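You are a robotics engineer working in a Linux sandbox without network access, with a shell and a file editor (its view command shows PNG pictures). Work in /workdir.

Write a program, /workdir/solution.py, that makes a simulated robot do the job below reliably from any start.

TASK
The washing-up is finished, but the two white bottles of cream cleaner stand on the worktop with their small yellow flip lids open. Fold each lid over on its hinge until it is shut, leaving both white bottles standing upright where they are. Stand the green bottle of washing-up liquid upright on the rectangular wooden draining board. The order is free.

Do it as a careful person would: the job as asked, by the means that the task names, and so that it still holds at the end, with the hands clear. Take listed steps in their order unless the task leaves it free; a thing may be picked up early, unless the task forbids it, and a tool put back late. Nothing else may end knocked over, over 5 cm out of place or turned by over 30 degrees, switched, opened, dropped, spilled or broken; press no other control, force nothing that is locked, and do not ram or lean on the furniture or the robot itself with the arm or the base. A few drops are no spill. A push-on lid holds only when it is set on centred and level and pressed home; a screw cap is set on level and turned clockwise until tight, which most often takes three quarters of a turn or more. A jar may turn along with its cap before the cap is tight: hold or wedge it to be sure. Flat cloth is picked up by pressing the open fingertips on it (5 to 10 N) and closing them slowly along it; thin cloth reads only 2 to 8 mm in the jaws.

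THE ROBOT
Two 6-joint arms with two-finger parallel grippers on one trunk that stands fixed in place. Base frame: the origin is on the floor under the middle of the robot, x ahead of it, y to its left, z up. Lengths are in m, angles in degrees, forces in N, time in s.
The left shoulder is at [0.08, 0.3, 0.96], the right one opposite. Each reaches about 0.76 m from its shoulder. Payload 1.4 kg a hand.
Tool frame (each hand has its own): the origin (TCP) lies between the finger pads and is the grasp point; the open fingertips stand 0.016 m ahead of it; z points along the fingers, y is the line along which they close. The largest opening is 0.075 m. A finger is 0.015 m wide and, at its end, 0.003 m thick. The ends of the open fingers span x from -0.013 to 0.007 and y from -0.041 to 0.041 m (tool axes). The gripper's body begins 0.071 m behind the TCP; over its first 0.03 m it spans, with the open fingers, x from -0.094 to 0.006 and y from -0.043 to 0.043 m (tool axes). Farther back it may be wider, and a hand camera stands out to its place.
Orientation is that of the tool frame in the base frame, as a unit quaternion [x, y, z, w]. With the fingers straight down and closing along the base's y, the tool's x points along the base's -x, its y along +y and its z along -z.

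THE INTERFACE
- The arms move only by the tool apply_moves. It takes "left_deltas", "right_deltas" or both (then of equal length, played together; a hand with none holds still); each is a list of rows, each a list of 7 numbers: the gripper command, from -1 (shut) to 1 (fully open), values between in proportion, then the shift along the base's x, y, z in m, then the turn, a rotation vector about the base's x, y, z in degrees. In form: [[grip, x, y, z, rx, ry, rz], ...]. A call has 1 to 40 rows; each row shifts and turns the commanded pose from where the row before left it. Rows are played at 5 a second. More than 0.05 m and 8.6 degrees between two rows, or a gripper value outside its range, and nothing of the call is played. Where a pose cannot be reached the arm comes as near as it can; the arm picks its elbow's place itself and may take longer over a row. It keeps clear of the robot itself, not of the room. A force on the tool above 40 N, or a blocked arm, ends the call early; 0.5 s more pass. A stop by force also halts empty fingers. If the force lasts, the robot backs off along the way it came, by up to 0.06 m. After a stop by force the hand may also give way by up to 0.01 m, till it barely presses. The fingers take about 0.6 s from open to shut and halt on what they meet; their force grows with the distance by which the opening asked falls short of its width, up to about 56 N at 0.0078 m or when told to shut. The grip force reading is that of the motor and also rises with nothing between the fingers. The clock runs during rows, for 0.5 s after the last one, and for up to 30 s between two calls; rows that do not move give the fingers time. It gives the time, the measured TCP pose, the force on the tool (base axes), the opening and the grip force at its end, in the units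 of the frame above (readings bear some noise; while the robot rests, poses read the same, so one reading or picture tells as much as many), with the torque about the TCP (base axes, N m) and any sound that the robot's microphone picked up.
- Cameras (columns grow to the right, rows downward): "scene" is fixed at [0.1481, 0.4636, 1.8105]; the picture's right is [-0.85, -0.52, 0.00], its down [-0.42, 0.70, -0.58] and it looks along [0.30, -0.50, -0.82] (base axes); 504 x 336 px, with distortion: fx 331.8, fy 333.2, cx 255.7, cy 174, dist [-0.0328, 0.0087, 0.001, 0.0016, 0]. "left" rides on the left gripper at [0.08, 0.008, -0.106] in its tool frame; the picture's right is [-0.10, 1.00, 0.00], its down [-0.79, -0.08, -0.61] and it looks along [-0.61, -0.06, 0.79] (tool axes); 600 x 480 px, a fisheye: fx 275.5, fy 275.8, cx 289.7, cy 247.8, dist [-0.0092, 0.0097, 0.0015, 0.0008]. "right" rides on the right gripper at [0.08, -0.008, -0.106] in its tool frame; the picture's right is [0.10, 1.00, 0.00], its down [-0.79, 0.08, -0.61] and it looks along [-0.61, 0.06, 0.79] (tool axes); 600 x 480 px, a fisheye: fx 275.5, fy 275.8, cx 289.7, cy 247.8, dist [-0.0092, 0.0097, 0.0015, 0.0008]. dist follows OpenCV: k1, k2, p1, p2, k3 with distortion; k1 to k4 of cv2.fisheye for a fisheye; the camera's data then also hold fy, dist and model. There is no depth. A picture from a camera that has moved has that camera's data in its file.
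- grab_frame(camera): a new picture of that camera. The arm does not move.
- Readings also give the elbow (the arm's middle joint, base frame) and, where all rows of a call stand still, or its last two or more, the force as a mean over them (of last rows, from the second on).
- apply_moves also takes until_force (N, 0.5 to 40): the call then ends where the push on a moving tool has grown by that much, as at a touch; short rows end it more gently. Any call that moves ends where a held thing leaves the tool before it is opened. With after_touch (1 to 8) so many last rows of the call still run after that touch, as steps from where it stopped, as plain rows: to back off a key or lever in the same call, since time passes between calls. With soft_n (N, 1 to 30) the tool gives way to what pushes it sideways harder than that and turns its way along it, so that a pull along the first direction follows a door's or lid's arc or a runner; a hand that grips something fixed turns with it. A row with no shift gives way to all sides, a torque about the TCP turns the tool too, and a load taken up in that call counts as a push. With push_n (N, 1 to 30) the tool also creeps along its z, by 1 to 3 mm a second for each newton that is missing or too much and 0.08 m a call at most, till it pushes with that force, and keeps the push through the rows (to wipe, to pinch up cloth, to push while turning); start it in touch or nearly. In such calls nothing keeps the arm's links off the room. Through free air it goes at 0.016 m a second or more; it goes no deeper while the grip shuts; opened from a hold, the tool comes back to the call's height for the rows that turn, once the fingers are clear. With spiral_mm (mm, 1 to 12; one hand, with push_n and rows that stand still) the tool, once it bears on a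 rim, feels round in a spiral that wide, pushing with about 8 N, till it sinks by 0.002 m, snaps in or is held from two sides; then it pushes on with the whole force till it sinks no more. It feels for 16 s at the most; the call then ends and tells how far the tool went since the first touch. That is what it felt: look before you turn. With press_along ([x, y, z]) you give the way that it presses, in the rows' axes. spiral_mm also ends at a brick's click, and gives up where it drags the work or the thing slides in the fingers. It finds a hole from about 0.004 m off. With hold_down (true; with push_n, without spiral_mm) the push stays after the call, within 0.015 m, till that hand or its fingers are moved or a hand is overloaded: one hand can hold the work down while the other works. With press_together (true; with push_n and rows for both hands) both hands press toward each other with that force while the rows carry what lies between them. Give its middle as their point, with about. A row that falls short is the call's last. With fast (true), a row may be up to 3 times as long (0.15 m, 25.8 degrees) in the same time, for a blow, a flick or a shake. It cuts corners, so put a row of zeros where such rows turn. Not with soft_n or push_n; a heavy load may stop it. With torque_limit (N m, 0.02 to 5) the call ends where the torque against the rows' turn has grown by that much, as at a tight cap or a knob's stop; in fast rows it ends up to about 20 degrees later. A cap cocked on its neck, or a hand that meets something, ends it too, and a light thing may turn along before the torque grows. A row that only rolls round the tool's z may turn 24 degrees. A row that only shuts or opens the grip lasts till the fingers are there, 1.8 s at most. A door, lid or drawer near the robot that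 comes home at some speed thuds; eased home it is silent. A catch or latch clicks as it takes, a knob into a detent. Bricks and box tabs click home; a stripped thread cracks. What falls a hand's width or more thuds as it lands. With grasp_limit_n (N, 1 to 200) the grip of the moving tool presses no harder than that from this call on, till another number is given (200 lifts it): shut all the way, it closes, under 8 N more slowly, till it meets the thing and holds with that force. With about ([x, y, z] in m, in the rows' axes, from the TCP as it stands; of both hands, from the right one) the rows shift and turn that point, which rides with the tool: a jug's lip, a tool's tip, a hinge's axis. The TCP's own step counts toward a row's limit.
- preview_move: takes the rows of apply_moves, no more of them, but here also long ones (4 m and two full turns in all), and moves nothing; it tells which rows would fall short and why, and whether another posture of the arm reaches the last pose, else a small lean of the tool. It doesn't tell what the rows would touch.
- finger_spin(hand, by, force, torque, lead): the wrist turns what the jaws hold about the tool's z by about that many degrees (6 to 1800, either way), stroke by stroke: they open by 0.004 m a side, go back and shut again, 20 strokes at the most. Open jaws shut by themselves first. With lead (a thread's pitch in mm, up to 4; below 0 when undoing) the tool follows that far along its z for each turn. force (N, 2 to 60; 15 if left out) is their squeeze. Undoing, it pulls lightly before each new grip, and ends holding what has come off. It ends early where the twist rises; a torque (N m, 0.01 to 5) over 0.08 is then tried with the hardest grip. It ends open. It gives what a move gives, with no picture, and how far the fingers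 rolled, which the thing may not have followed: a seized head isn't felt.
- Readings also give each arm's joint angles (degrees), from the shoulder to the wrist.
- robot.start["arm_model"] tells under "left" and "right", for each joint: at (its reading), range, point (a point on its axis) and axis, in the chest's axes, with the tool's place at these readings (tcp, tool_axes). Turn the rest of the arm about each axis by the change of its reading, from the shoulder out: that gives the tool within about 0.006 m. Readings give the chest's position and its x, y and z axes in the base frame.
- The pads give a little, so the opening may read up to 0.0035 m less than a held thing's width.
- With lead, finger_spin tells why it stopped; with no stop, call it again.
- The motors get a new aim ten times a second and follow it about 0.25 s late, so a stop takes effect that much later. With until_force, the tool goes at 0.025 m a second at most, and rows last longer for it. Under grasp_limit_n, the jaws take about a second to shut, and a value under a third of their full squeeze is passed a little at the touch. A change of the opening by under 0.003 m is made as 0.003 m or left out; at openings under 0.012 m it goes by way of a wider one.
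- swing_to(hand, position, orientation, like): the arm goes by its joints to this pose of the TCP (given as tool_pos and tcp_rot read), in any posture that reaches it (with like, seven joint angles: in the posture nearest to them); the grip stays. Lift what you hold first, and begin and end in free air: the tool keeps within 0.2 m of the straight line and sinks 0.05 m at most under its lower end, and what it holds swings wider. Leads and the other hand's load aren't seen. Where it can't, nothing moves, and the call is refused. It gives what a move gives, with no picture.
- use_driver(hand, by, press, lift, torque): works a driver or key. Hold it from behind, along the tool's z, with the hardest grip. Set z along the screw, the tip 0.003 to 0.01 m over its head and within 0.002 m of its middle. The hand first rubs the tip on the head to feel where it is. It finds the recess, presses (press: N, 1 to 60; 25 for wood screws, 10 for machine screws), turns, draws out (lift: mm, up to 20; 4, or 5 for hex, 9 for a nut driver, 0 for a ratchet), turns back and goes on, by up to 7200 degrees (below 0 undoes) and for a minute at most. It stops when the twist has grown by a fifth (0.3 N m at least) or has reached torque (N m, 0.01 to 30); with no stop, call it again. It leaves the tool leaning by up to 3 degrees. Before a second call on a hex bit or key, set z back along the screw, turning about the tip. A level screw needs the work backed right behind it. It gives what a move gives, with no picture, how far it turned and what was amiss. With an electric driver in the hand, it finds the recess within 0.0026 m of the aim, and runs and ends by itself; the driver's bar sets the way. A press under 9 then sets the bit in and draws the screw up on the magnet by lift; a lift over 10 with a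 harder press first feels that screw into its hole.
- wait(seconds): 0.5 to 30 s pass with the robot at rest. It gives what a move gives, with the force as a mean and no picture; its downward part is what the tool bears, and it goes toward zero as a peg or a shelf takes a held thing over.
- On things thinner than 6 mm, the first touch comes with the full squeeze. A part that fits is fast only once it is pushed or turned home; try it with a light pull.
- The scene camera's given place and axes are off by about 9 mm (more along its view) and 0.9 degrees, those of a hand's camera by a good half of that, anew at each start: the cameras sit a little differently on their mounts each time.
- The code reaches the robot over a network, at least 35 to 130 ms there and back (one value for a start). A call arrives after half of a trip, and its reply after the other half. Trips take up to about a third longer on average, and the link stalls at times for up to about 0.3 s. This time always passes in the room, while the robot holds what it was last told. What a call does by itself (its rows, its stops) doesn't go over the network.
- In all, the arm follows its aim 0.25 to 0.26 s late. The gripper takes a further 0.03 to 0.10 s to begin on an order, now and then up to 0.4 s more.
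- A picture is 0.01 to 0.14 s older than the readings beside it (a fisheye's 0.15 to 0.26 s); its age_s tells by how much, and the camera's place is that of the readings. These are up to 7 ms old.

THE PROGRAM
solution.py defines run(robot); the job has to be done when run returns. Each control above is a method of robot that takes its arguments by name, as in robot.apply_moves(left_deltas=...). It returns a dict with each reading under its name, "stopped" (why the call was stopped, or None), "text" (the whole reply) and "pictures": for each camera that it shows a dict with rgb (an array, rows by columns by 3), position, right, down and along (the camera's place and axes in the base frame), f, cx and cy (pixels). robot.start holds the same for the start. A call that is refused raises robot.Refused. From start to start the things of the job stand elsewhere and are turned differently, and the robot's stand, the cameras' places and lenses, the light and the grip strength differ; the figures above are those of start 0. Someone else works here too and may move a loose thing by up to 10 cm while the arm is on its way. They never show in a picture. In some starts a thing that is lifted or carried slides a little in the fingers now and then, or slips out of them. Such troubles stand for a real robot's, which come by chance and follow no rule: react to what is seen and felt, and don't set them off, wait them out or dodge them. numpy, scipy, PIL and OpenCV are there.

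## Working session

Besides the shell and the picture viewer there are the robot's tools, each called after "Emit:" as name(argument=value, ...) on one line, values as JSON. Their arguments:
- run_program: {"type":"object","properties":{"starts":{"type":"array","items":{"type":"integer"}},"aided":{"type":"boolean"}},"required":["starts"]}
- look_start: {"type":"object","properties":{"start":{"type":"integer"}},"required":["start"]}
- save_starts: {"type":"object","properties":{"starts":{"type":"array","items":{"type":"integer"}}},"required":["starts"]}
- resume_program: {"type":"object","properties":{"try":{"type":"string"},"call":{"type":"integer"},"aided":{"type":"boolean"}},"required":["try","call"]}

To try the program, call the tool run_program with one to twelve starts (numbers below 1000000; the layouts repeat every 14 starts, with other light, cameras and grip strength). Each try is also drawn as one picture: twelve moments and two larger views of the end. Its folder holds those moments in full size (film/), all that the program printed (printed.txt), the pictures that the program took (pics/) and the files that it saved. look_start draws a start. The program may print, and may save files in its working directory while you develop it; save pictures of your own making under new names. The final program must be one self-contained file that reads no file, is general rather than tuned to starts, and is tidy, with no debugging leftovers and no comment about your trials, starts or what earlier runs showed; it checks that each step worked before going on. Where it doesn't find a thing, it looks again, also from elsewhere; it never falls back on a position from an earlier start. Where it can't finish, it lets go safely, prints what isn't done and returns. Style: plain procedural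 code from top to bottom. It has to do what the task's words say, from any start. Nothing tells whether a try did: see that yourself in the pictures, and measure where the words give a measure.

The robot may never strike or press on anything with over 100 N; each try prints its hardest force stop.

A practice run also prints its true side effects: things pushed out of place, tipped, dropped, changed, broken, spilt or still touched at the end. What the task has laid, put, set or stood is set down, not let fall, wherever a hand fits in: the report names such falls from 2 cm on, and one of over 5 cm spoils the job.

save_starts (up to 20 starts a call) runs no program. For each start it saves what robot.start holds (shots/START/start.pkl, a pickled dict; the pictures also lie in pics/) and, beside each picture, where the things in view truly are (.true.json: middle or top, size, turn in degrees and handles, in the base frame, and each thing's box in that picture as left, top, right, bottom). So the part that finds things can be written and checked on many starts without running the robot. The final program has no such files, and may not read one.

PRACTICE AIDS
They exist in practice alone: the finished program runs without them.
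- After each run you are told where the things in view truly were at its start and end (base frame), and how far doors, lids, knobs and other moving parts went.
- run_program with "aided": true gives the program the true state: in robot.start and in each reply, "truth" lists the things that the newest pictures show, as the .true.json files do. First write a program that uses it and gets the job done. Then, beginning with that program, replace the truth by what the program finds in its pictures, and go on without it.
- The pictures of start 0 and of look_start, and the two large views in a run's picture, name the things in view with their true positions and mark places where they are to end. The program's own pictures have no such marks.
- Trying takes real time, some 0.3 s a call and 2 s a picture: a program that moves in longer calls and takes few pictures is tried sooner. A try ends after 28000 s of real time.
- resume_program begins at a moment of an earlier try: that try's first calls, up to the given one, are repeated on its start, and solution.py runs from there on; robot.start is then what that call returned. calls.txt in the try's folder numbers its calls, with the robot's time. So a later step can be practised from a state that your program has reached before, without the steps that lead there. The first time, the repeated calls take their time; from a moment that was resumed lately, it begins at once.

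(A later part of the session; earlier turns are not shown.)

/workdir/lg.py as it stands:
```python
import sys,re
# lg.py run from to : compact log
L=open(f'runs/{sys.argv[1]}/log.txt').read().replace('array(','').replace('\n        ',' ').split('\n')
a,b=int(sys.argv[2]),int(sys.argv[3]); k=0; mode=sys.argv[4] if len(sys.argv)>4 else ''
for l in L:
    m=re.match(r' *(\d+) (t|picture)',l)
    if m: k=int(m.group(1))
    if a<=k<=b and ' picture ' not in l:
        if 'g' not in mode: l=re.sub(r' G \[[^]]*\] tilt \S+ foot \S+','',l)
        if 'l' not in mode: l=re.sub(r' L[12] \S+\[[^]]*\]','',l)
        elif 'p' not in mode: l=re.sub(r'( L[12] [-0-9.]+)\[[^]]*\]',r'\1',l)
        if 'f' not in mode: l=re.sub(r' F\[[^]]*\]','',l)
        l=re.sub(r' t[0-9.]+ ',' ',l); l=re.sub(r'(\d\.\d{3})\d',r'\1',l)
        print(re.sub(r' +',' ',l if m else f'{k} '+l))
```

```bash
cd /workdir; python3 sm.py 050; python3 lg.py 050_start1012 8 75 | cut -c1-190 | head -120
```

```text
050_start1012 S w30 26:[stopped in row 8 (right hand): the held thing left] w12 S w29 45:[stopped in row 8 (right hand): the held thing left] w0 S w30 S l-60! r-60! | 
050_start1013 mount0.78 S w30 mount0.79 S mount0.82 mount0.88 l-60! r-60! | 
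050_start1014 mount0.80 S w30 mount0.85 S l-60! r-60 r-70! | 
050_start1015 mount0.79 S w29 mount0.80 32:nog S l-60 l-70! r-60! | 
050_start1016 mount0.59 15:nog S w30 mount0.60 34:nog S l-60 l-70! r-60! | 
050_start1017 mount0.88 S w30 mount0.87 S l-60! r-60 r-70! | 
050_start1018 mount0.85 S w30 21:[stopped in row 6 (right hand): the held thing left] w18 S w30 S l-60! r-60! | 
050_start1019 mount0.77 S w30 mount0.79 S l-60! l-60 l-70! | 
050_start1020 S w30 S l-60! r-60! | 
050_start1021 mount0.79 12:nog S w30 mount0.83 S l-60! r-60! | 
050_start1022 S w29 S l-60! r-60! | 
050_start1023 S w30 S l-60 l-70 l-80! r-60! | 
8 camera_mount 0.951195121951219
10 camera_mount 0.97509756097561
 11 r n5 g1.00 d[40 80 79] r[0 0 5] -> [ 0.310 -0.200 1.220] y5.3 d37.7 r0.1 w0.074/0 
12 find_green [ 0.523 -0.210 1.100 -1.257 0.097 30.835]
12 find_green [ 0.522 -0.195 1.096 0.916 0.269 26.247]
12 find_green [ 0.522 -0.206 1.113 5.399 -0.299 12.232]
12 find_green [ 0.524 -0.208 1.1 -0.913 -0.109 32.354]
12 find_whites [[0.558, 0.156, 1.105]), [ 0.542, -0.044, 1.105])]
12 find_board ([ 0.769, -0.109, 0.91 ]), [ 0., -1., 0.]))
 13 r n6 g1.00 d[ 77 -35 -95] r[ 0 -8 6] -> [ 0.386 -0.232 1.126] y10.1 d30.3 r-1.0 w0.074/0 
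14 find_green [ 0.524 -0.212 1.101 -1.727 0.488 26.651]
 15 r n6 g1.00 d[ 65 6 -27] r[ 5 -29 1] -> [ 0.451 -0.225 1.103] y10.8 d0.1 r-1.4 w0.074/0 
16 find_green [ 0.527 -0.213 1.105 -1.644 0.079 32.947]
 17 r n7 g1.00 d[76 13 -1] r[0 0 0] -> [ 0.526 -0.216 1.093] y10.5 d1.3 r-1.3 w0.074/0 
 18 r n2 g1.00 d[ 1 4 10] r[ 0 -1 0] -> [ 0.528 -0.214 1.102] y10.5 d0.1 r-1.5 w0.074/0 
19 find_green [ 0.515 -0.213 1.102 -3.900 0.880 184.656 ]
 20 r n2 g1.00 d[-13 1 -3] r[-1 0 0] -> [ 0.520 -0.210 1.104] y10.8 d0.2 r-1.7 w0.074/0 
 21 r n2 g1.00 d[-5 -3 -5] r[0 0 0] -> [ 0.513 -0.212 1.096] y10.9 d1.2 r-1.8 w0.074/0 
 22 r n2 g1.00 d[ 2 -1 4] r[ 0 -1 0] -> [ 0.514 -0.213 1.096] y10.9 d1.2 r-2.2 w0.074/0 
 23 r n2 g1.00 d[2 0 4] r[0 0 0] -> [ 0.514 -0.214 1.099] y10.7 d0.7 r-2.1 w0.074/0 
24 find_green [ 0.515 -0.215 1.102 -1.451 0.235 28.263]
 25 r n4 g-1.00 d[0 0 0] r[0 0 0] -> [ 0.515 -0.213 1.102] y10.5 d0.4 r-2.2 w0.029/18 
 26 r n26 g-1.00 d[214 5 14] r[ 0 1 -3] -> [ 0.541 -0.211 1.215 ] y10.8 d-10.4 r-2.1 w0.011/0 stopped in row 8 (right hand): the held thing left the tool; the commanded pose is now the measu
 27 r n4 g0.10 d[0 0 0] r[0 0 0] -> [ 0.542 -0.211 1.215 ] y10.7 d-10.4 r-2.0 w0.041/0 
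 28 r n4 g1.00 d[0 0 0] r[0 0 0] -> [ 0.542 -0.211 1.215 ] y10.7 d-10.4 r-2.0 w0.074/0 
 29 r n8 g1.00 d[-198 -38 0] r[0 0 0] -> [ 0.343 -0.248 1.219] y10.7 d-11.3 r-2.1 w0.074/0 
 30 r n9 g1.00 d[-73 -32 -80] r[ -2 49 -11] -> [ 0.271 -0.280 1.134] y0.4 d38.7 r0.1 w0.074/0 
 31 r n2 g1.00 d[-2 0 5] r[ 0 -1 0] -> [ 0.270 -0.281 1.137] y-0.0 d38.6 r-0.2 w0.074/0 
 35 r n6 g1.00 d[39 81 83] r[ 0 -1 5] -> [ 0.31 -0.199 1.220] y5.2 d37.6 r0.4 w0.074/0 
36 find_green [ 0.524 -0.208 1.100 -1.257 0.144 28.578]
36 find_green [ 0.524 -0.195 1.096 1.140 0.335 28.112]
36 find_green [ 0.520 -0.203 1.114 5.371 -0.346 10.631]
36 find_green [ 0.528 -0.207 1.099 -0.959 0.224 31.889]
36 find_whites [[0.562, 0.156, 1.105]), [ 0.546, -0.044, 1.105])]
36 find_board ([ 0.772, -0.107, 0.91 ]), [ 0., -1., 0.]))
 37 r n6 g1.00 d[ 81 -36 -96] r[ 0 -7 6] -> [ 0.388 -0.236 1.128] y9.9 d30.5 r-1.2 w0.074/0 
38 find_green [ 0.527 -0.211 1.101 -1.889 0.510 24.927]
 39 r n6 g1.00 d[ 65 11 -29] r[ 5 -29 1] -> [ 0.454 -0.225 1.100] y10.5 d0.6 r-1.4 w0.074/0 
40 find_green [ 0.519 -0.214 1.102 -2.699 -0.314 24.133]
 41 r n6 g1.00 d[64 11 1] r[0 0 0] -> [ 0.517 -0.214 1.094] y10.5 d1.2 r-1.5 w0.074/0 
 42 r n2 g1.00 d[2 0 6] r[ 0 -1 0] -> [ 0.519 -0.214 1.101] y11.0 d0.1 r-1.8 w0.074/0 
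43 find_green [ 0.517 -0.214 1.102 -1.693 0.456 27.745]
 44 r n4 g-1.00 d[0 0 0] r[0 0 0] -> [ 0.52 -0.213 1.101] y11.0 d0.1 r-1.9 w0.029/19 
 45 r n26 g-1.00 d[212 6 14] r[ 0 1 -3] -> [ 0.54 -0.210 1.215] y10.8 d-10.6 r-2.1 w0.000/0 stopped in row 8 (right hand): the held thing left the tool; the commanded pose is now the measure
 46 r n4 g0.10 d[0 0 0] r[0 0 0] -> [ 0.54 -0.210 1.215] y10.8 d-10.6 r-2.1 w0.041/0 
 47 r n4 g1.00 d[0 0 0] r[0 0 0] -> [ 0.54 -0.210 1.215] y10.8 d-10.6 r-2.1 w0.074/0 
 48 r n8 g1.00 d[-196 -37 0] r[0 0 0] -> [ 0.340 -0.246 1.222] y10.7 d-11.6 r-2.0 w0.074/0 
 49 r n9 g1.00 d[-70 -34 -83] r[ -3 50 -11] -> [ 0.273 -0.282 1.131] y0.1 d39.0 r-0.1 w0.074/0 
 50 r n2 g1.00 d[-4 2 8] r[ 0 -1 0] -> [ 0.271 -0.280 1.139] y-0.1 d38.4 r0.0 w0.074/0 
 54 r n6 g1.00 d[39 81 81] r[0 0 5] -> [ 0.309 -0.198 1.219] y5.3 d37.7 r0.1 w0.074/0 
55 find_green [ 0.524 -0.207 1.100 -1.096 0.042 30.424]
55 find_green [ 0.523 -0.194 1.096 1.011 0.284 28.054]
55 find_green [ 0.522 -0.207 1.113 4.882 -0.212 52.861]
55 find_green [ 0.527 -0.207 1.099 -0.951 0.163 32.516]
55 find_whites [[0.558, 0.156, 1.105]), [ 0.546, -0.044, 1.105])]
55 find_board ([ 0.770, -0.108, 0.91 ]), [ 0., -1., 0.]))
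 56 r n6 g1.00 d[ 81 -36 -95] r[ 0 -7 6] -> [ 0.388 -0.234 1.127] y10.2 d30.3 r-0.9 w0.074/0 
57 find_green [ 0.526 -0.211 1.101 -1.632 0.447 27.521]
 58 r n6 g1.00 d[ 64 9 -27] r[ 5 -29 1] -> [ 0.451 -0.223 1.100] y10.5 d0.6 r-1.2 w0.074/0 
59 find_green [ 0.524 -0.212 1.104 -2.507 0.083 30.290]
 60 r n6 g1.00 d[73 11 2] r[0 0 0] -> [ 0.523 -0.213 1.095] y10.9 d1.1 r-1.4 w0.074/0 
 61 r n2 g1.00 d[2 1 7] r[ 0 -1 0] -> [ 0.525 -0.213 1.103] y10.9 d0.4 r-2.1 w0.074/0 
62 find_green [ 0.515 -0.214 1.101 -1.260 0.421 28.336]
 63 r n2 g1.00 d[-10 -1 -4] r[1 0 0] -> [ 0.519 -0.214 1.098 ] y10.5 d0.8 r-1.7 w0.074/0 
 64 r n2 g1.00 d[-4 0 2] r[0 0 0] -> [ 0.515 -0.214 1.101] y10.5 d0.1 r-1.6 w0.074/0 
65 find_green [ 0.515 -0.212 1.102 -1.638 -0.020 28.853]
 66 r n4 g-1.00 d[0 0 0] r[0 0 0] -> [ 0.514 -0.214 1.102 ] y10.7 d-0.1 r-1.1 w0.029/16 
 67 r n26 g-1.00 d[216 6 14] r[ 0 1 -3] -> [ 0.734 -0.204 1.134] y8.2 d-2.8 r-1.4 w0.029/18 
 68 r n4 g0.10 d[0 0 0] r[0 0 0] -> [ 0.732 -0.205 1.121] y8.2 d0.0 r-1.4 w0.041/0 
 69 r n4 g1.00 d[0 0 0] r[0 0 0] -> [ 0.732 -0.206 1.118] y8.2 d0.4 r-1.5 w0.074/0 
 70 r n15 g1.00 d[-388 -56 0] r[0 0 0] -> [ 0.343 -0.267 1.122] y7.5 d-0.1 r-1.6 w0.074/0 
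 71 r n7 g1.00 d[-74 -13 17] r[-1 38 -8] -> [ 0.269 -0.277 1.135] y0.5 d39.1 r0.3 w0.074/0 
 72 r n2 g1.00 d[ 1 -3 5] r[ 0 -1 0] -> [ 0.269 -0.280 1.138] y-0.3 d38.5 r0.2 w0.074/0 
```

View /workdir/runs/050_start1012/film.png

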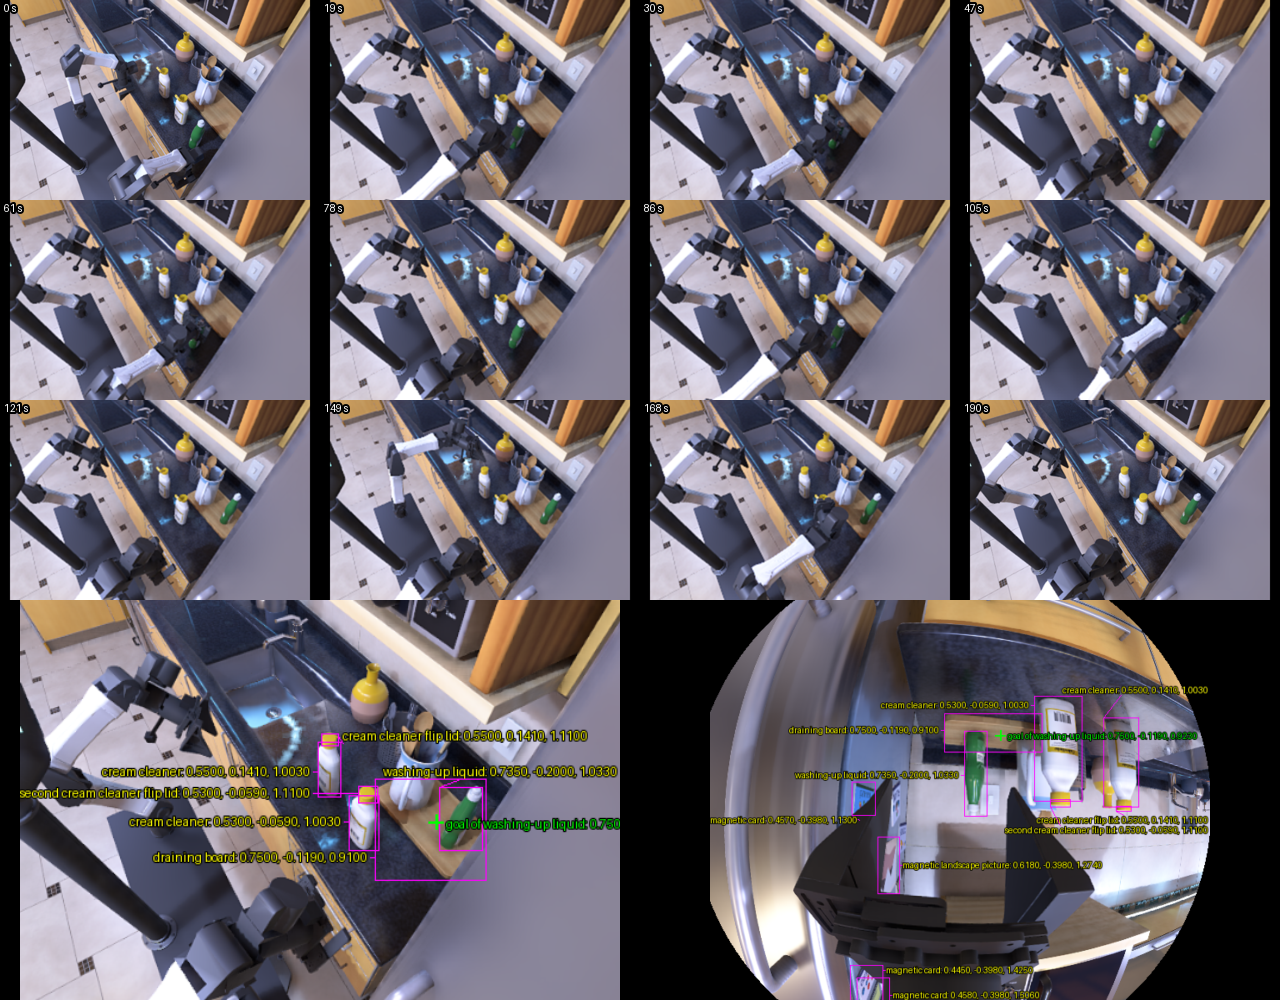

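```bash
cd /workdir && cat p1.py p2.py > solution.py && cp solution.py v050.py && cp p1.py p1_050.py && cp p2.py p2_050.py && awk 'length>100' solution.py; grep -n "open(\|pickle\|truth\|print" solution.py; OMP_NUM_THREADS=1 python3 smoke.py 036_start85; wc -l solution.py
```

```text
682:        print("Not done: the green bottle does not stand on the draining board.")
684:        print(f"Not done: the lid of the {name} white bottle is not shut.")
r8 s9 l10 r12 r14 r16 r19 r19 r19 r27 s28 l29 r31 l34 l36 l40 l51 l56 r60 r63 r67 r72 r77 
smoke done 48 moves
684 solution.py
```

Emit:
run_program(starts=[1024,1025,1026,1027,1028,1029,1030,1031,1032,1033,1034,1035])

```text
start 1024: the program ran to its end; ended at 118 s after 73 calls; force stops 0; side effects: none; picture: runs/051_start1024/film.png
truly, at the start (base frame, m): cream cleaner flip lid middle [0.517, 0.047, 1.122], turned to 120.0 degrees (shut 0.0, open 150.0); second cream cleaner flip lid middle [0.497, -0.153, 1.122], turned to 120.0 degrees (shut 0.0, open 150.0); washing-up liquid middle [0.54, -0.318, 1.012], turned 2.0 degrees; draining board middle [0.75, -0.213, 0.91], turned -90.0 degrees; cream cleaner middle [0.53, -0.153, 1.003], turned 90.0 degrees; magnetic card middle [0.457, -0.498, 1.13], turned -180.0 degrees; end top drawer middle [0.61, -0.177, 0.735], slid to 0.0 (shut 0.0, open 0.4); cream cleaner middle [0.55, 0.047, 1.003], turned 90.0 degrees; magnetic card middle [0.541, -0.498, 1.135], turned 180.0 degrees; sink cupboard right door middle [0.423, 0.298, 0.481], turned to 0.0 degrees (shut 0.0, open 100.0)
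truly, at the end (base frame, m): cream cleaner flip lid middle [0.55, 0.047, 1.11], turned to -0.0 degrees (shut 0.0, open 150.0); second cream cleaner flip lid middle [0.53, -0.153, 1.11], turned to -0.0 degrees (shut 0.0, open 150.0); washing-up liquid middle [0.738, -0.302, 1.032], turned 4.0 degrees; draining board middle [0.75, -0.213, 0.91], turned -90.0 degrees; magnetic card middle [0.457, -0.498, 1.13], turned -180.0 degrees; cream cleaner middle [0.53, -0.153, 1.003], turned 90.0 degrees; magnetic note pad middle [0.476, -0.498, 1.291], turned -180.0 degrees; magnetic card middle [0.541, -0.498, 1.135], turned 180.0 degrees; cream cleaner middle [0.55, 0.047, 1.003], turned 90.0 degrees; magnetic card middle [0.445, -0.498, 1.425], turned -180.0 degrees; magnetic landscape picture middle [0.618, -0.498, 1.274], turned -180.0 degrees
truly, parts that move: cream cleaner flip lid turns from 0 (shut) to 150 (open) degrees: 120 at the start, -0 to 120 on the way, -0 at the end; second cream cleaner flip lid turns from 0 (shut) to 150 (open) degrees: 120 at the start, -0 to 120 on the way, -0 at the end; end top drawer slides from 0 (shut) to 400 (open) mm: 0 at the start, 0 to 0 on the way, 0 at the end; sink cupboard right door turns from 0 (shut) to 100 (open) degrees: 0 at the start, 0 to 0 on the way, 0 at the end; worktop light switch turns from -10 (shut) to 10 (open) degrees: 10 at the start, 10 to 10 on the way, 10 at the end

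start 1025: the program ran to its end; ended at 176 s after 109 calls; force stops 0; side effects: none; picture: runs/051_start1025/film.png
truly, at the start (base frame, m): cream cleaner flip lid middle [0.517, 0.264, 1.122], turned to 120.0 degrees (shut 0.0, open 150.0); second cream cleaner flip lid middle [0.497, 0.064, 1.122], turned to 120.0 degrees (shut 0.0, open 150.0); washing-up liquid middle [0.521, -0.265, 1.012], turned -9.0 degrees; draining board middle [0.75, 0.004, 0.91], turned -90.0 degrees; cream cleaner middle [0.55, 0.264, 1.003], turned 90.0 degrees; magnetic card middle [0.457, -0.398, 1.13], turned -180.0 degrees; cream cleaner middle [0.53, 0.064, 1.003], turned 90.0 degrees; magnetic card middle [0.541, -0.398, 1.135], turned 180.0 degrees; end top drawer middle [0.61, -0.077, 0.735], slid to 0.0 (shut 0.0, open 0.4); sink cupboard right door middle [0.423, 0.398, 0.481], turned to 0.0 degrees (shut 0.0, open 100.0)
truly, at the end (base frame, m): cream cleaner flip lid middle [0.55, 0.264, 1.11], turned to -0.0 degrees (shut 0.0, open 150.0); second cream cleaner flip lid middle [0.53, 0.064, 1.11], turned to -0.0 degrees (shut 0.0, open 150.0); washing-up liquid middle [0.74, -0.116, 1.032], turned 3.0 degrees; draining board middle [0.75, 0.004, 0.91], turned -90.0 degrees; magnetic card middle [0.457, -0.398, 1.13], turned -180.0 degrees; magnetic note pad middle [0.476, -0.398, 1.291], turned -180.0 degrees; magnetic card middle [0.541, -0.398, 1.135], turned 180.0 degrees; cream cleaner middle [0.55, 0.264, 1.003], turned 90.0 degrees; magnetic card middle [0.445, -0.398, 1.425], turned -180.0 degrees; cream cleaner middle [0.53, 0.064, 1.003], turned 90.0 degrees; magnetic landscape picture middle [0.618, -0.398, 1.274], turned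 -180.0 degrees; magnetic card middle [0.458, -0.398, 1.506], turned -180.0 degrees; magnetic card middle [0.702, -0.398, 1.121], turned 180.0 degrees
truly, parts that move: cream cleaner flip lid turns from 0 (shut) to 150 (open) degrees: 120 at the start, -0 to 120 on the way, -0 at the end; second cream cleaner flip lid turns from 0 (shut) to 150 (open) degrees: 120 at the start, -0 to 120 on the way, -0 at the end; end top drawer slides from 0 (shut) to 400 (open) mm: 0 at the start, 0 to 0 on the way, 0 at the end; sink cupboard right door turns from 0 (shut) to 100 (open) degrees: 0 at the start, 0 to 0 on the way, 0 at the end; worktop light switch turns from -10 (shut) to 10 (open) degrees: 10 at the start, 10 to 10 on the way, 10 at the end

start 1026: the program ran to its end; ended at 126 s after 78 calls; force stops 0; side effects: none; picture: runs/051_start1026/film.png
truly, at the start (base frame, m): cream cleaner flip lid middle [0.517, 0.141, 1.122], turned to 120.0 degrees (shut 0.0, open 150.0); second cream cleaner flip lid middle [0.497, -0.059, 1.122], turned to 120.0 degrees (shut 0.0, open 150.0); washing-up liquid middle [0.514, -0.214, 1.012], turned -156.0 degrees; draining board middle [0.75, -0.119, 0.91], turned -90.0 degrees; magnetic card middle [0.457, -0.398, 1.13], turned -180.0 degrees; cream cleaner middle [0.55, 0.141, 1.003], turned 90.0 degrees; cream cleaner middle [0.53, -0.059, 1.003], turned 90.0 degrees; magnetic card middle [0.541, -0.398, 1.135], turned 180.0 degrees; end top drawer middle [0.61, -0.077, 0.735], slid to 0.0 (shut 0.0, open 0.4); sink cupboard right door middle [0.423, 0.398, 0.481], turned to 0.0 degrees (shut 0.0, open 100.0)
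truly, at the end (base frame, m): cream cleaner flip lid middle [0.55, 0.141, 1.11], turned to -0.0 degrees (shut 0.0, open 150.0); second cream cleaner flip lid middle [0.53, -0.059, 1.11], turned to -0.0 degrees (shut 0.0, open 150.0); washing-up liquid middle [0.744, -0.209, 1.032], turned -159.0 degrees; draining board middle [0.75, -0.119, 0.91], turned -90.0 degrees; magnetic card middle [0.457, -0.398, 1.13], turned -180.0 degrees; magnetic note pad middle [0.476, -0.398, 1.291], turned -180.0 degrees; magnetic card middle [0.541, -0.398, 1.135], turned 180.0 degrees; cream cleaner middle [0.55, 0.141, 1.003], turned 90.0 degrees; magnetic card middle [0.445, -0.398, 1.425], turned -180.0 degrees; cream cleaner middle [0.53, -0.059, 1.003], turned 90.0 degrees; magnetic landscape picture middle [0.618, -0.398, 1.274], turned -180.0 degrees; magnetic card middle [0.458, -0.398, 1.506], turned -180.0 degrees
truly, parts that move: cream cleaner flip lid turns from 0 (shut) to 150 (open) degrees: 120 at the start, -0 to 120 on the way, -0 at the end; second cream cleaner flip lid turns from 0 (shut) to 150 (open) degrees: 120 at the start, -0 to 120 on the way, -0 at the end; end top drawer slides from 0 (shut) to 400 (open) mm: 0 at the start, 0 to 0 on the way, 0 at the end; sink cupboard right door turns from 0 (shut) to 100 (open) degrees: 0 at the start, 0 to 0 on the way, 0 at the end; microwave timer turns from 0 (shut) to 280 (open) degrees: 0 at the start, 0 to 0 on the way, 0 at the end; worktop light switch turns from -10 (shut) to 10 (open) degrees: 10 at the start, 10 to 10 on the way, 10 at the end

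start 1027: the program ran to its end; ended at 123 s after 74 calls; force stops 0; side effects: none; picture: runs/051_start1027/film.png
truly, at the start (base frame, m): cream cleaner flip lid middle [0.517, 0.141, 1.122], turned to 120.0 degrees (shut 0.0, open 150.0); second cream cleaner flip lid middle [0.497, -0.059, 1.122], turned to 120.0 degrees (shut 0.0, open 150.0); washing-up liquid middle [0.506, -0.163, 1.012], turned -82.0 degrees; draining board middle [0.75, -0.119, 0.91], turned -90.0 degrees; cream cleaner middle [0.55, 0.141, 1.003], turned 90.0 degrees; cream cleaner middle [0.53, -0.059, 1.003], turned 90.0 degrees; end top drawer middle [0.61, -0.177, 0.735], slid to 0.0 (shut 0.0, open 0.4); sink cupboard right door middle [0.423, 0.298, 0.481], turned to 0.0 degrees (shut 0.0, open 100.0)
truly, at the end (base frame, m): cream cleaner flip lid middle [0.55, 0.141, 1.11], turned to -0.0 degrees (shut 0.0, open 150.0); second cream cleaner flip lid middle [0.53, -0.059, 1.11], turned to -0.0 degrees (shut 0.0, open 150.0); washing-up liquid middle [0.731, -0.221, 1.033], turned -93.0 degrees; draining board middle [0.75, -0.119, 0.91], turned -90.0 degrees; magnetic card middle [0.457, -0.498, 1.13], turned -180.0 degrees; magnetic note pad middle [0.476, -0.498, 1.291], turned -180.0 degrees; cream cleaner middle [0.55, 0.141, 1.003], turned 90.0 degrees; magnetic card middle [0.541, -0.498, 1.135], turned 180.0 degrees; cream cleaner middle [0.53, -0.059, 1.003], turned 90.0 degrees; magnetic card middle [0.445, -0.498, 1.425], turned -180.0 degrees; magnetic landscape picture middle [0.618, -0.498, 1.274], turned -180.0 degrees
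truly, parts that move: cream cleaner flip lid turns from 0 (shut) to 150 (open) degrees: 120 at the start, -0 to 120 on the way, -0 at the end; second cream cleaner flip lid turns from 0 (shut) to 150 (open) degrees: 120 at the start, -0 to 120 on the way, -0 at the end; end top drawer slides from 0 (shut) to 400 (open) mm: 0 at the start, 0 to 0 on the way, 0 at the end; sink cupboard right door turns from 0 (shut) to 100 (open) degrees: 0 at the start, 0 to 0 on the way, 0 at the end; microwave timer turns from 0 (shut) to 280 (open) degrees: 0 at the start, 0 to 0 on the way, 0 at the end; worktop light switch turns from -10 (shut) to 10 (open) degrees: 10 at the start, 10 to 10 on the way, 10 at the end

start 1028: the program ran to its end; ended at 124 s after 75 calls; force stops 0; side effects: none; picture: runs/051_start1028/film.png
truly, at the start (base frame, m): cream cleaner flip lid middle [0.467, 0.093, 1.122], turned to 120.0 degrees (shut 0.0, open 150.0); second cream cleaner flip lid middle [0.447, -0.107, 1.122], turned to 120.0 degrees (shut 0.0, open 150.0); washing-up liquid middle [0.458, -0.331, 1.013], turned -36.0 degrees; draining board middle [0.7, -0.167, 0.91], turned -90.0 degrees; magnetic card middle [0.407, -0.448, 1.13], turned -180.0 degrees; magnetic card middle [0.491, -0.448, 1.135], turned 180.0 degrees; cream cleaner middle [0.48, -0.107, 1.003], turned 90.0 degrees; cream cleaner middle [0.5, 0.093, 1.003], turned 90.0 degrees; magnetic note pad middle [0.426, -0.448, 1.291], turned -180.0 degrees; magnetic card middle [0.652, -0.448, 1.121], turned 180.0 degrees; magnetic landscape picture middle [0.568, -0.448, 1.274], turned -180.0 degrees; wooden spatula middle [0.652, -0.06, 1.056], turned 164.0 degrees; enamel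 jug middle [0.656, -0.087, 1.02], turned -148.0 degrees; pastry brush middle [0.701, -0.1, 1.05], turned -67.0 degrees; end top drawer middle [0.56, -0.127, 0.735], slid to 0.0 (shut 0.0, open 0.4); wooden spoon middle [0.705, -0.036, 1.06], turned 63.0 degrees
truly, at the end (base frame, m): cream cleaner flip lid middle [0.5, 0.093, 1.11], turned to -0.0 degrees (shut 0.0, open 150.0); second cream cleaner flip lid middle [0.48, -0.107, 1.11], turned to -0.0 degrees (shut 0.0, open 150.0); washing-up liquid middle [0.704, -0.243, 1.033], turned -26.0 degrees; draining board middle [0.7, -0.167, 0.91], turned -90.0 degrees; magnetic card middle [0.407, -0.448, 1.13], turned -180.0 degrees; magnetic card middle [0.491, -0.448, 1.135], turned 180.0 degrees; magnetic note pad middle [0.426, -0.448, 1.291], turned -180.0 degrees; cream cleaner middle [0.48, -0.107, 1.003], turned 90.0 degrees; cream cleaner middle [0.5, 0.093, 1.003], turned 90.0 degrees; magnetic card middle [0.395, -0.448, 1.425], turned -180.0 degrees; magnetic landscape picture middle [0.568, -0.448, 1.274], turned -180.0 degrees; magnetic card middle [0.652, -0.448, 1.121], turned 180.0 degrees; magnetic card middle [0.408, -0.448, 1.506], turned -180.0 degrees
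truly, parts that move: cream cleaner flip lid turns from 0 (shut) to 150 (open) degrees: 120 at the start, -0 to 120 on the way, -0 at the end; second cream cleaner flip lid turns from 0 (shut) to 150 (open) degrees: 120 at the start, -0 to 120 on the way, -0 at the end; end top drawer slides from 0 (shut) to 400 (open) mm: 0 at the start, 0 to 0 on the way, 0 at the end; microwave timer turns from 0 (shut) to 280 (open) degrees: 0 at the start, 0 to 0 on the way, 0 at the end; worktop light switch turns from -10 (shut) to 10 (open) degrees: 10 at the start, 10 to 10 on the way, 10 at the end

start 1029: the program ran to its end; ended at 121 s after 72 calls; force stops 0; side effects: none; picture: runs/051_start1029/film.png
truly, at the start (base frame, m): cream cleaner flip lid middle [0.517, 0.21, 1.122], turned to 120.0 degrees (shut 0.0, open 150.0); second cream cleaner flip lid middle [0.497, 0.01, 1.122], turned to 120.0 degrees (shut 0.0, open 150.0); washing-up liquid middle [0.459, -0.127, 1.012], turned -64.0 degrees; draining board middle [0.75, -0.05, 0.91], turned -90.0 degrees; cream cleaner middle [0.55, 0.21, 1.003], turned 90.0 degrees; end top drawer middle [0.61, -0.277, 0.735], slid to 0.0 (shut 0.0, open 0.4); cream cleaner middle [0.53, 0.01, 1.003], turned 90.0 degrees; magnetic card middle [0.457, -0.598, 1.13], turned -180.0 degrees; sink cupboard right door middle [0.423, 0.198, 0.481], turned to 0.0 degrees (shut 0.0, open 100.0)
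truly, at the end (base frame, m): cream cleaner flip lid middle [0.55, 0.21, 1.11], turned to -0.0 degrees (shut 0.0, open 150.0); second cream cleaner flip lid middle [0.53, 0.01, 1.11], turned to -0.0 degrees (shut 0.0, open 150.0); washing-up liquid middle [0.707, -0.142, 1.033], turned -73.0 degrees; draining board middle [0.75, -0.05, 0.91], turned -90.0 degrees; cream cleaner middle [0.55, 0.21, 1.003], turned 90.0 degrees; magnetic card middle [0.457, -0.598, 1.13], turned -180.0 degrees; magnetic note pad middle [0.476, -0.598, 1.291], turned -180.0 degrees; cream cleaner middle [0.53, 0.01, 1.003], turned 90.0 degrees; magnetic card middle [0.541, -0.598, 1.135], turned 180.0 degrees
truly, parts that move: cream cleaner flip lid turns from 0 (shut) to 150 (open) degrees: 120 at the start, -0 to 120 on the way, -0 at the end; second cream cleaner flip lid turns from 0 (shut) to 150 (open) degrees: 120 at the start, -0 to 120 on the way, -0 at the end; end top drawer slides from 0 (shut) to 400 (open) mm: 0 at the start, 0 to 0 on the way, 0 at the end; sink cupboard right door turns from 0 (shut) to 100 (open) degrees: 0 at the start, 0 to 0 on the way, 0 at the end; worktop light switch turns from -10 (shut) to 10 (open) degrees: 10 at the start, 10 to 10 on the way, 10 at the end

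start 1030: the program ran to its end; ended at 135 s after 83 calls; force stops 0; side effects: none; picture: runs/051_start1030/film.png
truly, at the start (base frame, m): cream cleaner flip lid middle [0.5, 0.27, 1.122], turned to 120.0 degrees (shut 0.0, open 150.0); second cream cleaner flip lid middle [0.48, 0.07, 1.122], turned to 120.0 degrees (shut 0.0, open 150.0); washing-up liquid middle [0.405, -0.195, 1.012], turned -48.0 degrees; draining board middle [0.733, 0.01, 0.91], turned -90.0 degrees; magnetic card middle [0.491, -0.448, 1.135], turned 180.0 degrees; magnetic card middle [0.407, -0.448, 1.13], turned -180.0 degrees; magnetic card middle [0.652, -0.448, 1.121], turned 180.0 degrees; magnetic landscape picture middle [0.568, -0.448, 1.274], turned -180.0 degrees; magnetic note pad middle [0.426, -0.448, 1.291], turned -180.0 degrees; cream cleaner middle [0.533, 0.27, 1.003], turned 90.0 degrees; end top drawer middle [0.56, -0.127, 0.735], slid to 0.0 (shut 0.0, open 0.4); magnetic card middle [0.781, -0.448, 1.222], turned -180.0 degrees; cream cleaner middle [0.513, 0.07, 1.003], turned 90.0 degrees; magnetic card middle [0.719, -0.448, 1.369], turned 180.0 degrees; magnetic card middle [0.788, -0.448, 1.326], turned 180.0 degrees; pastry brush middle [0.734, 0.077, 1.05], turned -67.0 degrees
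truly, at the end (base frame, m): cream cleaner flip lid middle [0.533, 0.27, 1.11], turned to -0.0 degrees (shut 0.0, open 150.0); second cream cleaner flip lid middle [0.513, 0.07, 1.11], turned to -0.0 degrees (shut 0.0, open 150.0); washing-up liquid middle [0.706, -0.099, 1.033], turned -48.0 degrees; draining board middle [0.733, 0.01, 0.91], turned -90.0 degrees; magnetic card middle [0.407, -0.448, 1.13], turned -180.0 degrees; magnetic note pad middle [0.426, -0.448, 1.291], turned -180.0 degrees; magnetic card middle [0.491, -0.448, 1.135], turned 180.0 degrees; cream cleaner middle [0.533, 0.27, 1.003], turned 90.0 degrees; cream cleaner middle [0.513, 0.07, 1.003], turned 90.0 degrees; magnetic card middle [0.395, -0.448, 1.425], turned -180.0 degrees; magnetic landscape picture middle [0.568, -0.448, 1.274], turned -180.0 degrees; magnetic card middle [0.652, -0.448, 1.121], turned 180.0 degrees; magnetic card middle [0.408, -0.448, 1.506], turned -180.0 degrees
truly, parts that move: cream cleaner flip lid turns from 0 (shut) to 150 (open) degrees: 120 at the start, -0 to 120 on the way, -0 at the end; second cream cleaner flip lid turns from 0 (shut) to 150 (open) degrees: 120 at the start, -0 to 120 on the way, -0 at the end; end top drawer slides from 0 (shut) to 400 (open) mm: 0 at the start, 0 to 0 on the way, 0 at the end; worktop light switch turns from -10 (shut) to 10 (open) degrees: 10 at the start, 10 to 10 on the way, 10 at the end; microwave timer turns from 0 (shut) to 280 (open) degrees: 0 at the start, 0 to 0 on the way, 0 at the end

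start 1031: the program ran to its end; ended at 122 s after 75 calls; force stops 0; side effects: none; picture: runs/051_start1031/film.png
truly, at the start (base frame, m): cream cleaner flip lid middle [0.467, 0.1, 1.122], turned to 120.0 degrees (shut 0.0, open 150.0); second cream cleaner flip lid middle [0.447, -0.1, 1.122], turned to 120.0 degrees (shut 0.0, open 150.0); washing-up liquid middle [0.455, -0.308, 1.013], turned -21.0 degrees; draining board middle [0.7, -0.16, 0.91], turned -90.0 degrees; magnetic card middle [0.407, -0.498, 1.13], turned -180.0 degrees; cream cleaner middle [0.48, -0.1, 1.003], turned 90.0 degrees; magnetic card middle [0.491, -0.498, 1.135], turned 180.0 degrees; cream cleaner middle [0.5, 0.1, 1.003], turned 90.0 degrees; magnetic card middle [0.652, -0.498, 1.121], turned 180.0 degrees; magnetic landscape picture middle [0.568, -0.498, 1.274], turned -180.0 degrees; wooden spatula middle [0.652, -0.053, 1.056], turned 164.0 degrees; end top drawer middle [0.56, -0.177, 0.735], slid to 0.0 (shut 0.0, open 0.4); enamel jug middle [0.656, -0.08, 1.02], turned -148.0 degrees; pastry brush middle [0.701, -0.093, 1.05], turned -67.0 degrees; wooden spoon middle [0.705, -0.029, 1.06], turned 63.0 degrees
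truly, at the end (base frame, m): cream cleaner flip lid middle [0.5, 0.1, 1.11], turned to 0.0 degrees (shut 0.0, open 150.0); second cream cleaner flip lid middle [0.48, -0.1, 1.11], turned to -0.0 degrees (shut 0.0, open 150.0); washing-up liquid middle [0.707, -0.24, 1.033], turned -14.0 degrees; draining board middle [0.7, -0.16, 0.91], turned -90.0 degrees; magnetic card middle [0.407, -0.498, 1.13], turned -180.0 degrees; magnetic card middle [0.491, -0.498, 1.135], turned 180.0 degrees; cream cleaner middle [0.48, -0.1, 1.003], turned 90.0 degrees; magnetic note pad middle [0.426, -0.498, 1.291], turned -180.0 degrees; cream cleaner middle [0.5, 0.1, 1.003], turned 90.0 degrees; magnetic card middle [0.395, -0.498, 1.425], turned -180.0 degrees; magnetic landscape picture middle [0.568, -0.498, 1.274], turned -180.0 degrees; magnetic card middle [0.652, -0.498, 1.121], turned 180.0 degrees
truly, parts that move: cream cleaner flip lid turns from 0 (shut) to 150 (open) degrees: 120 at the start, 0 to 120 on the way, 0 at the end; second cream cleaner flip lid turns from 0 (shut) to 150 (open) degrees: 120 at the start, -0 to 120 on the way, -0 at the end; end top drawer slides from 0 (shut) to 400 (open) mm: 0 at the start, 0 to 0 on the way, 0 at the end; microwave timer turns from 0 (shut) to 280 (open) degrees: 0 at the start, 0 to 0 on the way, 0 at the end; worktop light switch turns from -10 (shut) to 10 (open) degrees: 10 at the start, 10 to 10 on the way, 10 at the end

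start 1032: the program ran to its end; ended at 122 s after 73 calls; force stops 0; side effects: none; picture: runs/051_start1032/film.png
truly, at the start (base frame, m): washing-up liquid middle [0.412, -0.22, 1.012], turned 46.0 degrees; draining board middle [0.75, -0.111, 0.91], turned -90.0 degrees; magnetic card middle [0.457, -0.398, 1.13], turned -180.0 degrees; magnetic card middle [0.541, -0.398, 1.135], turned 180.0 degrees; magnetic card middle [0.702, -0.398, 1.121], turned 180.0 degrees; cream cleaner middle [0.53, -0.051, 1.003], turned 90.0 degrees; magnetic note pad middle [0.476, -0.398, 1.291], turned -180.0 degrees; magnetic landscape picture middle [0.618, -0.398, 1.274], turned -180.0 degrees; cream cleaner middle [0.55, 0.149, 1.003], turned 90.0 degrees; wooden spatula middle [0.702, -0.004, 1.056], turned 164.0 degrees; pastry brush middle [0.751, -0.044, 1.05], turned -67.0 degrees; enamel jug middle [0.706, -0.031, 1.02], turned -148.0 degrees; end top drawer middle [0.61, -0.077, 0.735], slid to 0.0 (shut 0.0, open 0.4); magnetic card middle [0.831, -0.398, 1.222], turned -180.0 degrees; magnetic card middle [0.445, -0.398, 1.425], turned -180.0 degrees; wooden spoon middle [0.755, 0.02, 1.06], turned 63.0 degrees
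truly, at the end (base frame, m): cream cleaner flip lid middle [0.55, 0.149, 1.11], turned to -0.0 degrees (shut 0.0, open 150.0); second cream cleaner flip lid middle [0.53, -0.051, 1.11], turned to -0.0 degrees (shut 0.0, open 150.0); washing-up liquid middle [0.733, -0.205, 1.033], turned 42.0 degrees; draining board middle [0.75, -0.111, 0.91], turned -90.0 degrees; magnetic card middle [0.457, -0.398, 1.13], turned -180.0 degrees; magnetic note pad middle [0.476, -0.398, 1.291], turned -180.0 degrees; magnetic card middle [0.541, -0.398, 1.135], turned 180.0 degrees; cream cleaner middle [0.55, 0.149, 1.003], turned 90.0 degrees; magnetic card middle [0.445, -0.398, 1.425], turned -180.0 degrees; cream cleaner middle [0.53, -0.051, 1.003], turned 90.0 degrees; magnetic landscape picture middle [0.618, -0.398, 1.274], turned -180.0 degrees; magnetic card middle [0.458, -0.398, 1.506], turned -180.0 degrees
truly, parts that move: end top drawer slides from 0 (shut) to 400 (open) mm: 0 at the start, 0 to 0 on the way, 0 at the end; sink cupboard right door turns from 0 (shut) to 100 (open) degrees: 0 at the start, 0 to 0 on the way, 0 at the end; cream cleaner flip lid turns from 0 (shut) to 150 (open) degrees: 120 at the start, -0 to 120 on the way, -0 at the end; second cream cleaner flip lid turns from 0 (shut) to 150 (open) degrees: 120 at the start, -0 to 120 on the way, -0 at the end; microwave timer turns from 0 (shut) to 280 (open) degrees: 0 at the start, 0 to 0 on the way, 0 at the end

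start 1033: the program ran to its end; ended at 155 s after 92 calls; force stops 0; side effects: none; picture: runs/051_start1033/film.png
truly, at the start (base frame, m): cream cleaner flip lid middle [0.517, 0.351, 1.122], turned to 120.0 degrees (shut 0.0, open 150.0); second cream cleaner flip lid middle [0.497, 0.151, 1.122], turned to 120.0 degrees (shut 0.0, open 150.0); washing-up liquid middle [0.497, -0.141, 1.012], turned 98.0 degrees; draining board middle [0.75, 0.091, 0.91], turned -90.0 degrees; cream cleaner middle [0.55, 0.351, 1.003], turned 90.0 degrees; cream cleaner middle [0.53, 0.151, 1.003], turned 90.0 degrees; end top drawer middle [0.61, -0.177, 0.735], slid to 0.0 (shut 0.0, open 0.4); sink cupboard right door middle [0.423, 0.298, 0.481], turned to 0.0 degrees (shut 0.0, open 100.0); wooden spatula middle [0.702, 0.198, 1.056], turned 164.0 degrees
truly, at the end (base frame, m): cream cleaner flip lid middle [0.55, 0.351, 1.11], turned to 0.0 degrees (shut 0.0, open 150.0); second cream cleaner flip lid middle [0.53, 0.151, 1.11], turned to -0.0 degrees (shut 0.0, open 150.0); washing-up liquid middle [0.714, -0.03, 1.032], turned 101.0 degrees; draining board middle [0.75, 0.091, 0.91], turned -90.0 degrees; magnetic card middle [0.457, -0.498, 1.13], turned -180.0 degrees; cream cleaner middle [0.55, 0.351, 1.003], turned 90.0 degrees; cream cleaner middle [0.53, 0.151, 1.003], turned 90.0 degrees; magnetic note pad middle [0.476, -0.498, 1.291], turned -180.0 degrees; magnetic card middle [0.541, -0.498, 1.135], turned 180.0 degrees; magnetic card middle [0.445, -0.498, 1.425], turned -180.0 degrees; magnetic landscape picture middle [0.618, -0.498, 1.274], turned -180.0 degrees
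truly, parts that move: cream cleaner flip lid turns from 0 (shut) to 150 (open) degrees: 120 at the start, 0 to 120 on the way, 0 at the end; second cream cleaner flip lid turns from 0 (shut) to 150 (open) degrees: 120 at the start, -0 to 120 on the way, -0 at the end; end top drawer slides from 0 (shut) to 400 (open) mm: 0 at the start, 0 to 0 on the way, 0 at the end; sink cupboard right door turns from 0 (shut) to 100 (open) degrees: 0 at the start, 0 to 0 on the way, 0 at the end; worktop light switch turns from -10 (shut) to 10 (open) degrees: 10 at the start, 10 to 10 on the way, 10 at the end

start 1034: the program ran to its end; ended at 123 s after 72 calls; force stops 0; side effects: none; picture: runs/051_start1034/film.png
truly, at the start (base frame, m): cream cleaner flip lid middle [0.517, 0.023, 1.122], turned to 120.0 degrees (shut 0.0, open 150.0); second cream cleaner flip lid middle [0.497, -0.177, 1.122], turned to 120.0 degrees (shut 0.0, open 150.0); washing-up liquid middle [0.437, -0.333, 1.012], turned 117.0 degrees; draining board middle [0.75, -0.237, 0.91], turned -90.0 degrees; cream cleaner middle [0.53, -0.177, 1.003], turned 90.0 degrees; end top drawer middle [0.61, -0.177, 0.735], slid to 0.0 (shut 0.0, open 0.4); cream cleaner middle [0.55, 0.023, 1.003], turned 90.0 degrees; sink cupboard right door middle [0.423, 0.298, 0.481], turned to 0.0 degrees (shut 0.0, open 100.0); wooden spatula middle [0.702, -0.13, 1.056], turned 164.0 degrees
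truly, at the end (base frame, m): cream cleaner flip lid middle [0.55, 0.023, 1.11], turned to -0.0 degrees (shut 0.0, open 150.0); second cream cleaner flip lid middle [0.53, -0.177, 1.11], turned to -0.0 degrees (shut 0.0, open 150.0); washing-up liquid middle [0.724, -0.362, 1.032], turned 117.0 degrees; draining board middle [0.75, -0.237, 0.91], turned -90.0 degrees; magnetic card middle [0.457, -0.498, 1.13], turned -180.0 degrees; cream cleaner middle [0.53, -0.177, 1.003], turned 90.0 degrees; magnetic note pad middle [0.476, -0.498, 1.291], turned -180.0 degrees; magnetic card middle [0.541, -0.498, 1.135], turned 180.0 degrees; magnetic card middle [0.445, -0.498, 1.425], turned -180.0 degrees; cream cleaner middle [0.55, 0.023, 1.003], turned 90.0 degrees; magnetic landscape picture middle [0.618, -0.498, 1.274], turned -180.0 degrees
truly, parts that move: cream cleaner flip lid turns from 0 (shut) to 150 (open) degrees: 120 at the start, -0 to 120 on the way, -0 at the end; second cream cleaner flip lid turns from 0 (shut) to 150 (open) degrees: 120 at the start, -0 to 120 on the way, -0 at the end; end top drawer slides from 0 (shut) to 400 (open) mm: 0 at the start, 0 to 0 on the way, 0 at the end; sink cupboard right door turns from 0 (shut) to 100 (open) degrees: 0 at the start, 0 to 0 on the way, 0 at the end; microwave timer turns from 0 (shut) to 280 (open) degrees: 0 at the start, 0 to 0 on the way, 0 at the end; worktop light switch turns from -10 (shut) to 10 (open) degrees: 10 at the start, 10 to 10 on the way, 10 at the end

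start 1035: the program ran to its end; ended at 126 s after 73 calls; force stops 0; side effects: none; picture: runs/051_start1035/film.png
truly, at the start (base frame, m): cream cleaner flip lid middle [0.517, 0.087, 1.122], turned to 120.0 degrees (shut 0.0, open 150.0); second cream cleaner flip lid middle [0.497, -0.113, 1.122], turned to 120.0 degrees (shut 0.0, open 150.0); washing-up liquid middle [0.404, -0.269, 1.012], turned -59.0 degrees; draining board middle [0.75, -0.173, 0.91], turned -90.0 degrees; magnetic card middle [0.457, -0.498, 1.13], turned -180.0 degrees; cream cleaner middle [0.55, 0.087, 1.003], turned 90.0 degrees; cream cleaner middle [0.53, -0.113, 1.003], turned 90.0 degrees; magnetic card middle [0.541, -0.498, 1.135], turned 180.0 degrees; end top drawer middle [0.61, -0.177, 0.735], slid to 0.0 (shut 0.0, open 0.4); sink cupboard right door middle [0.423, 0.298, 0.481], turned to 0.0 degrees (shut 0.0, open 100.0)
truly, at the end (base frame, m): cream cleaner flip lid middle [0.55, 0.087, 1.11], turned to -0.0 degrees (shut 0.0, open 150.0); second cream cleaner flip lid middle [0.53, -0.113, 1.11], turned to -0.0 degrees (shut 0.0, open 150.0); washing-up liquid middle [0.722, -0.265, 1.032], turned -61.0 degrees; draining board middle [0.75, -0.173, 0.91], turned -90.0 degrees; magnetic card middle [0.457, -0.498, 1.13], turned -180.0 degrees; magnetic note pad middle [0.476, -0.498, 1.291], turned -180.0 degrees; cream cleaner middle [0.53, -0.113, 1.003], turned 90.0 degrees; magnetic card middle [0.541, -0.498, 1.135], turned 180.0 degrees; cream cleaner middle [0.55, 0.087, 1.003], turned 90.0 degrees; magnetic card middle [0.445, -0.498, 1.425], turned -180.0 degrees; magnetic landscape picture middle [0.618, -0.498, 1.274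], turned -180.0 degrees
truly, parts that move: cream cleaner flip lid turns from 0 (shut) to 150 (open) degrees: 120 at the start, -0 to 120 on the way, -0 at the end; second cream cleaner flip lid turns from 0 (shut) to 150 (open) degrees: 120 at the start, -0 to 120 on the way, -0 at the end; end top drawer slides from 0 (shut) to 400 (open) mm: 0 at the start, 0 to 0 on the way, 0 at the end; sink cupboard right door turns from 0 (shut) to 100 (open) degrees: 0 at the start, 0 to 0 on the way, 0 at the end; microwave timer turns from 0 (shut) to 280 (open) degrees: 0 at the start, 0 to 0 on the way, 0 at the end
```

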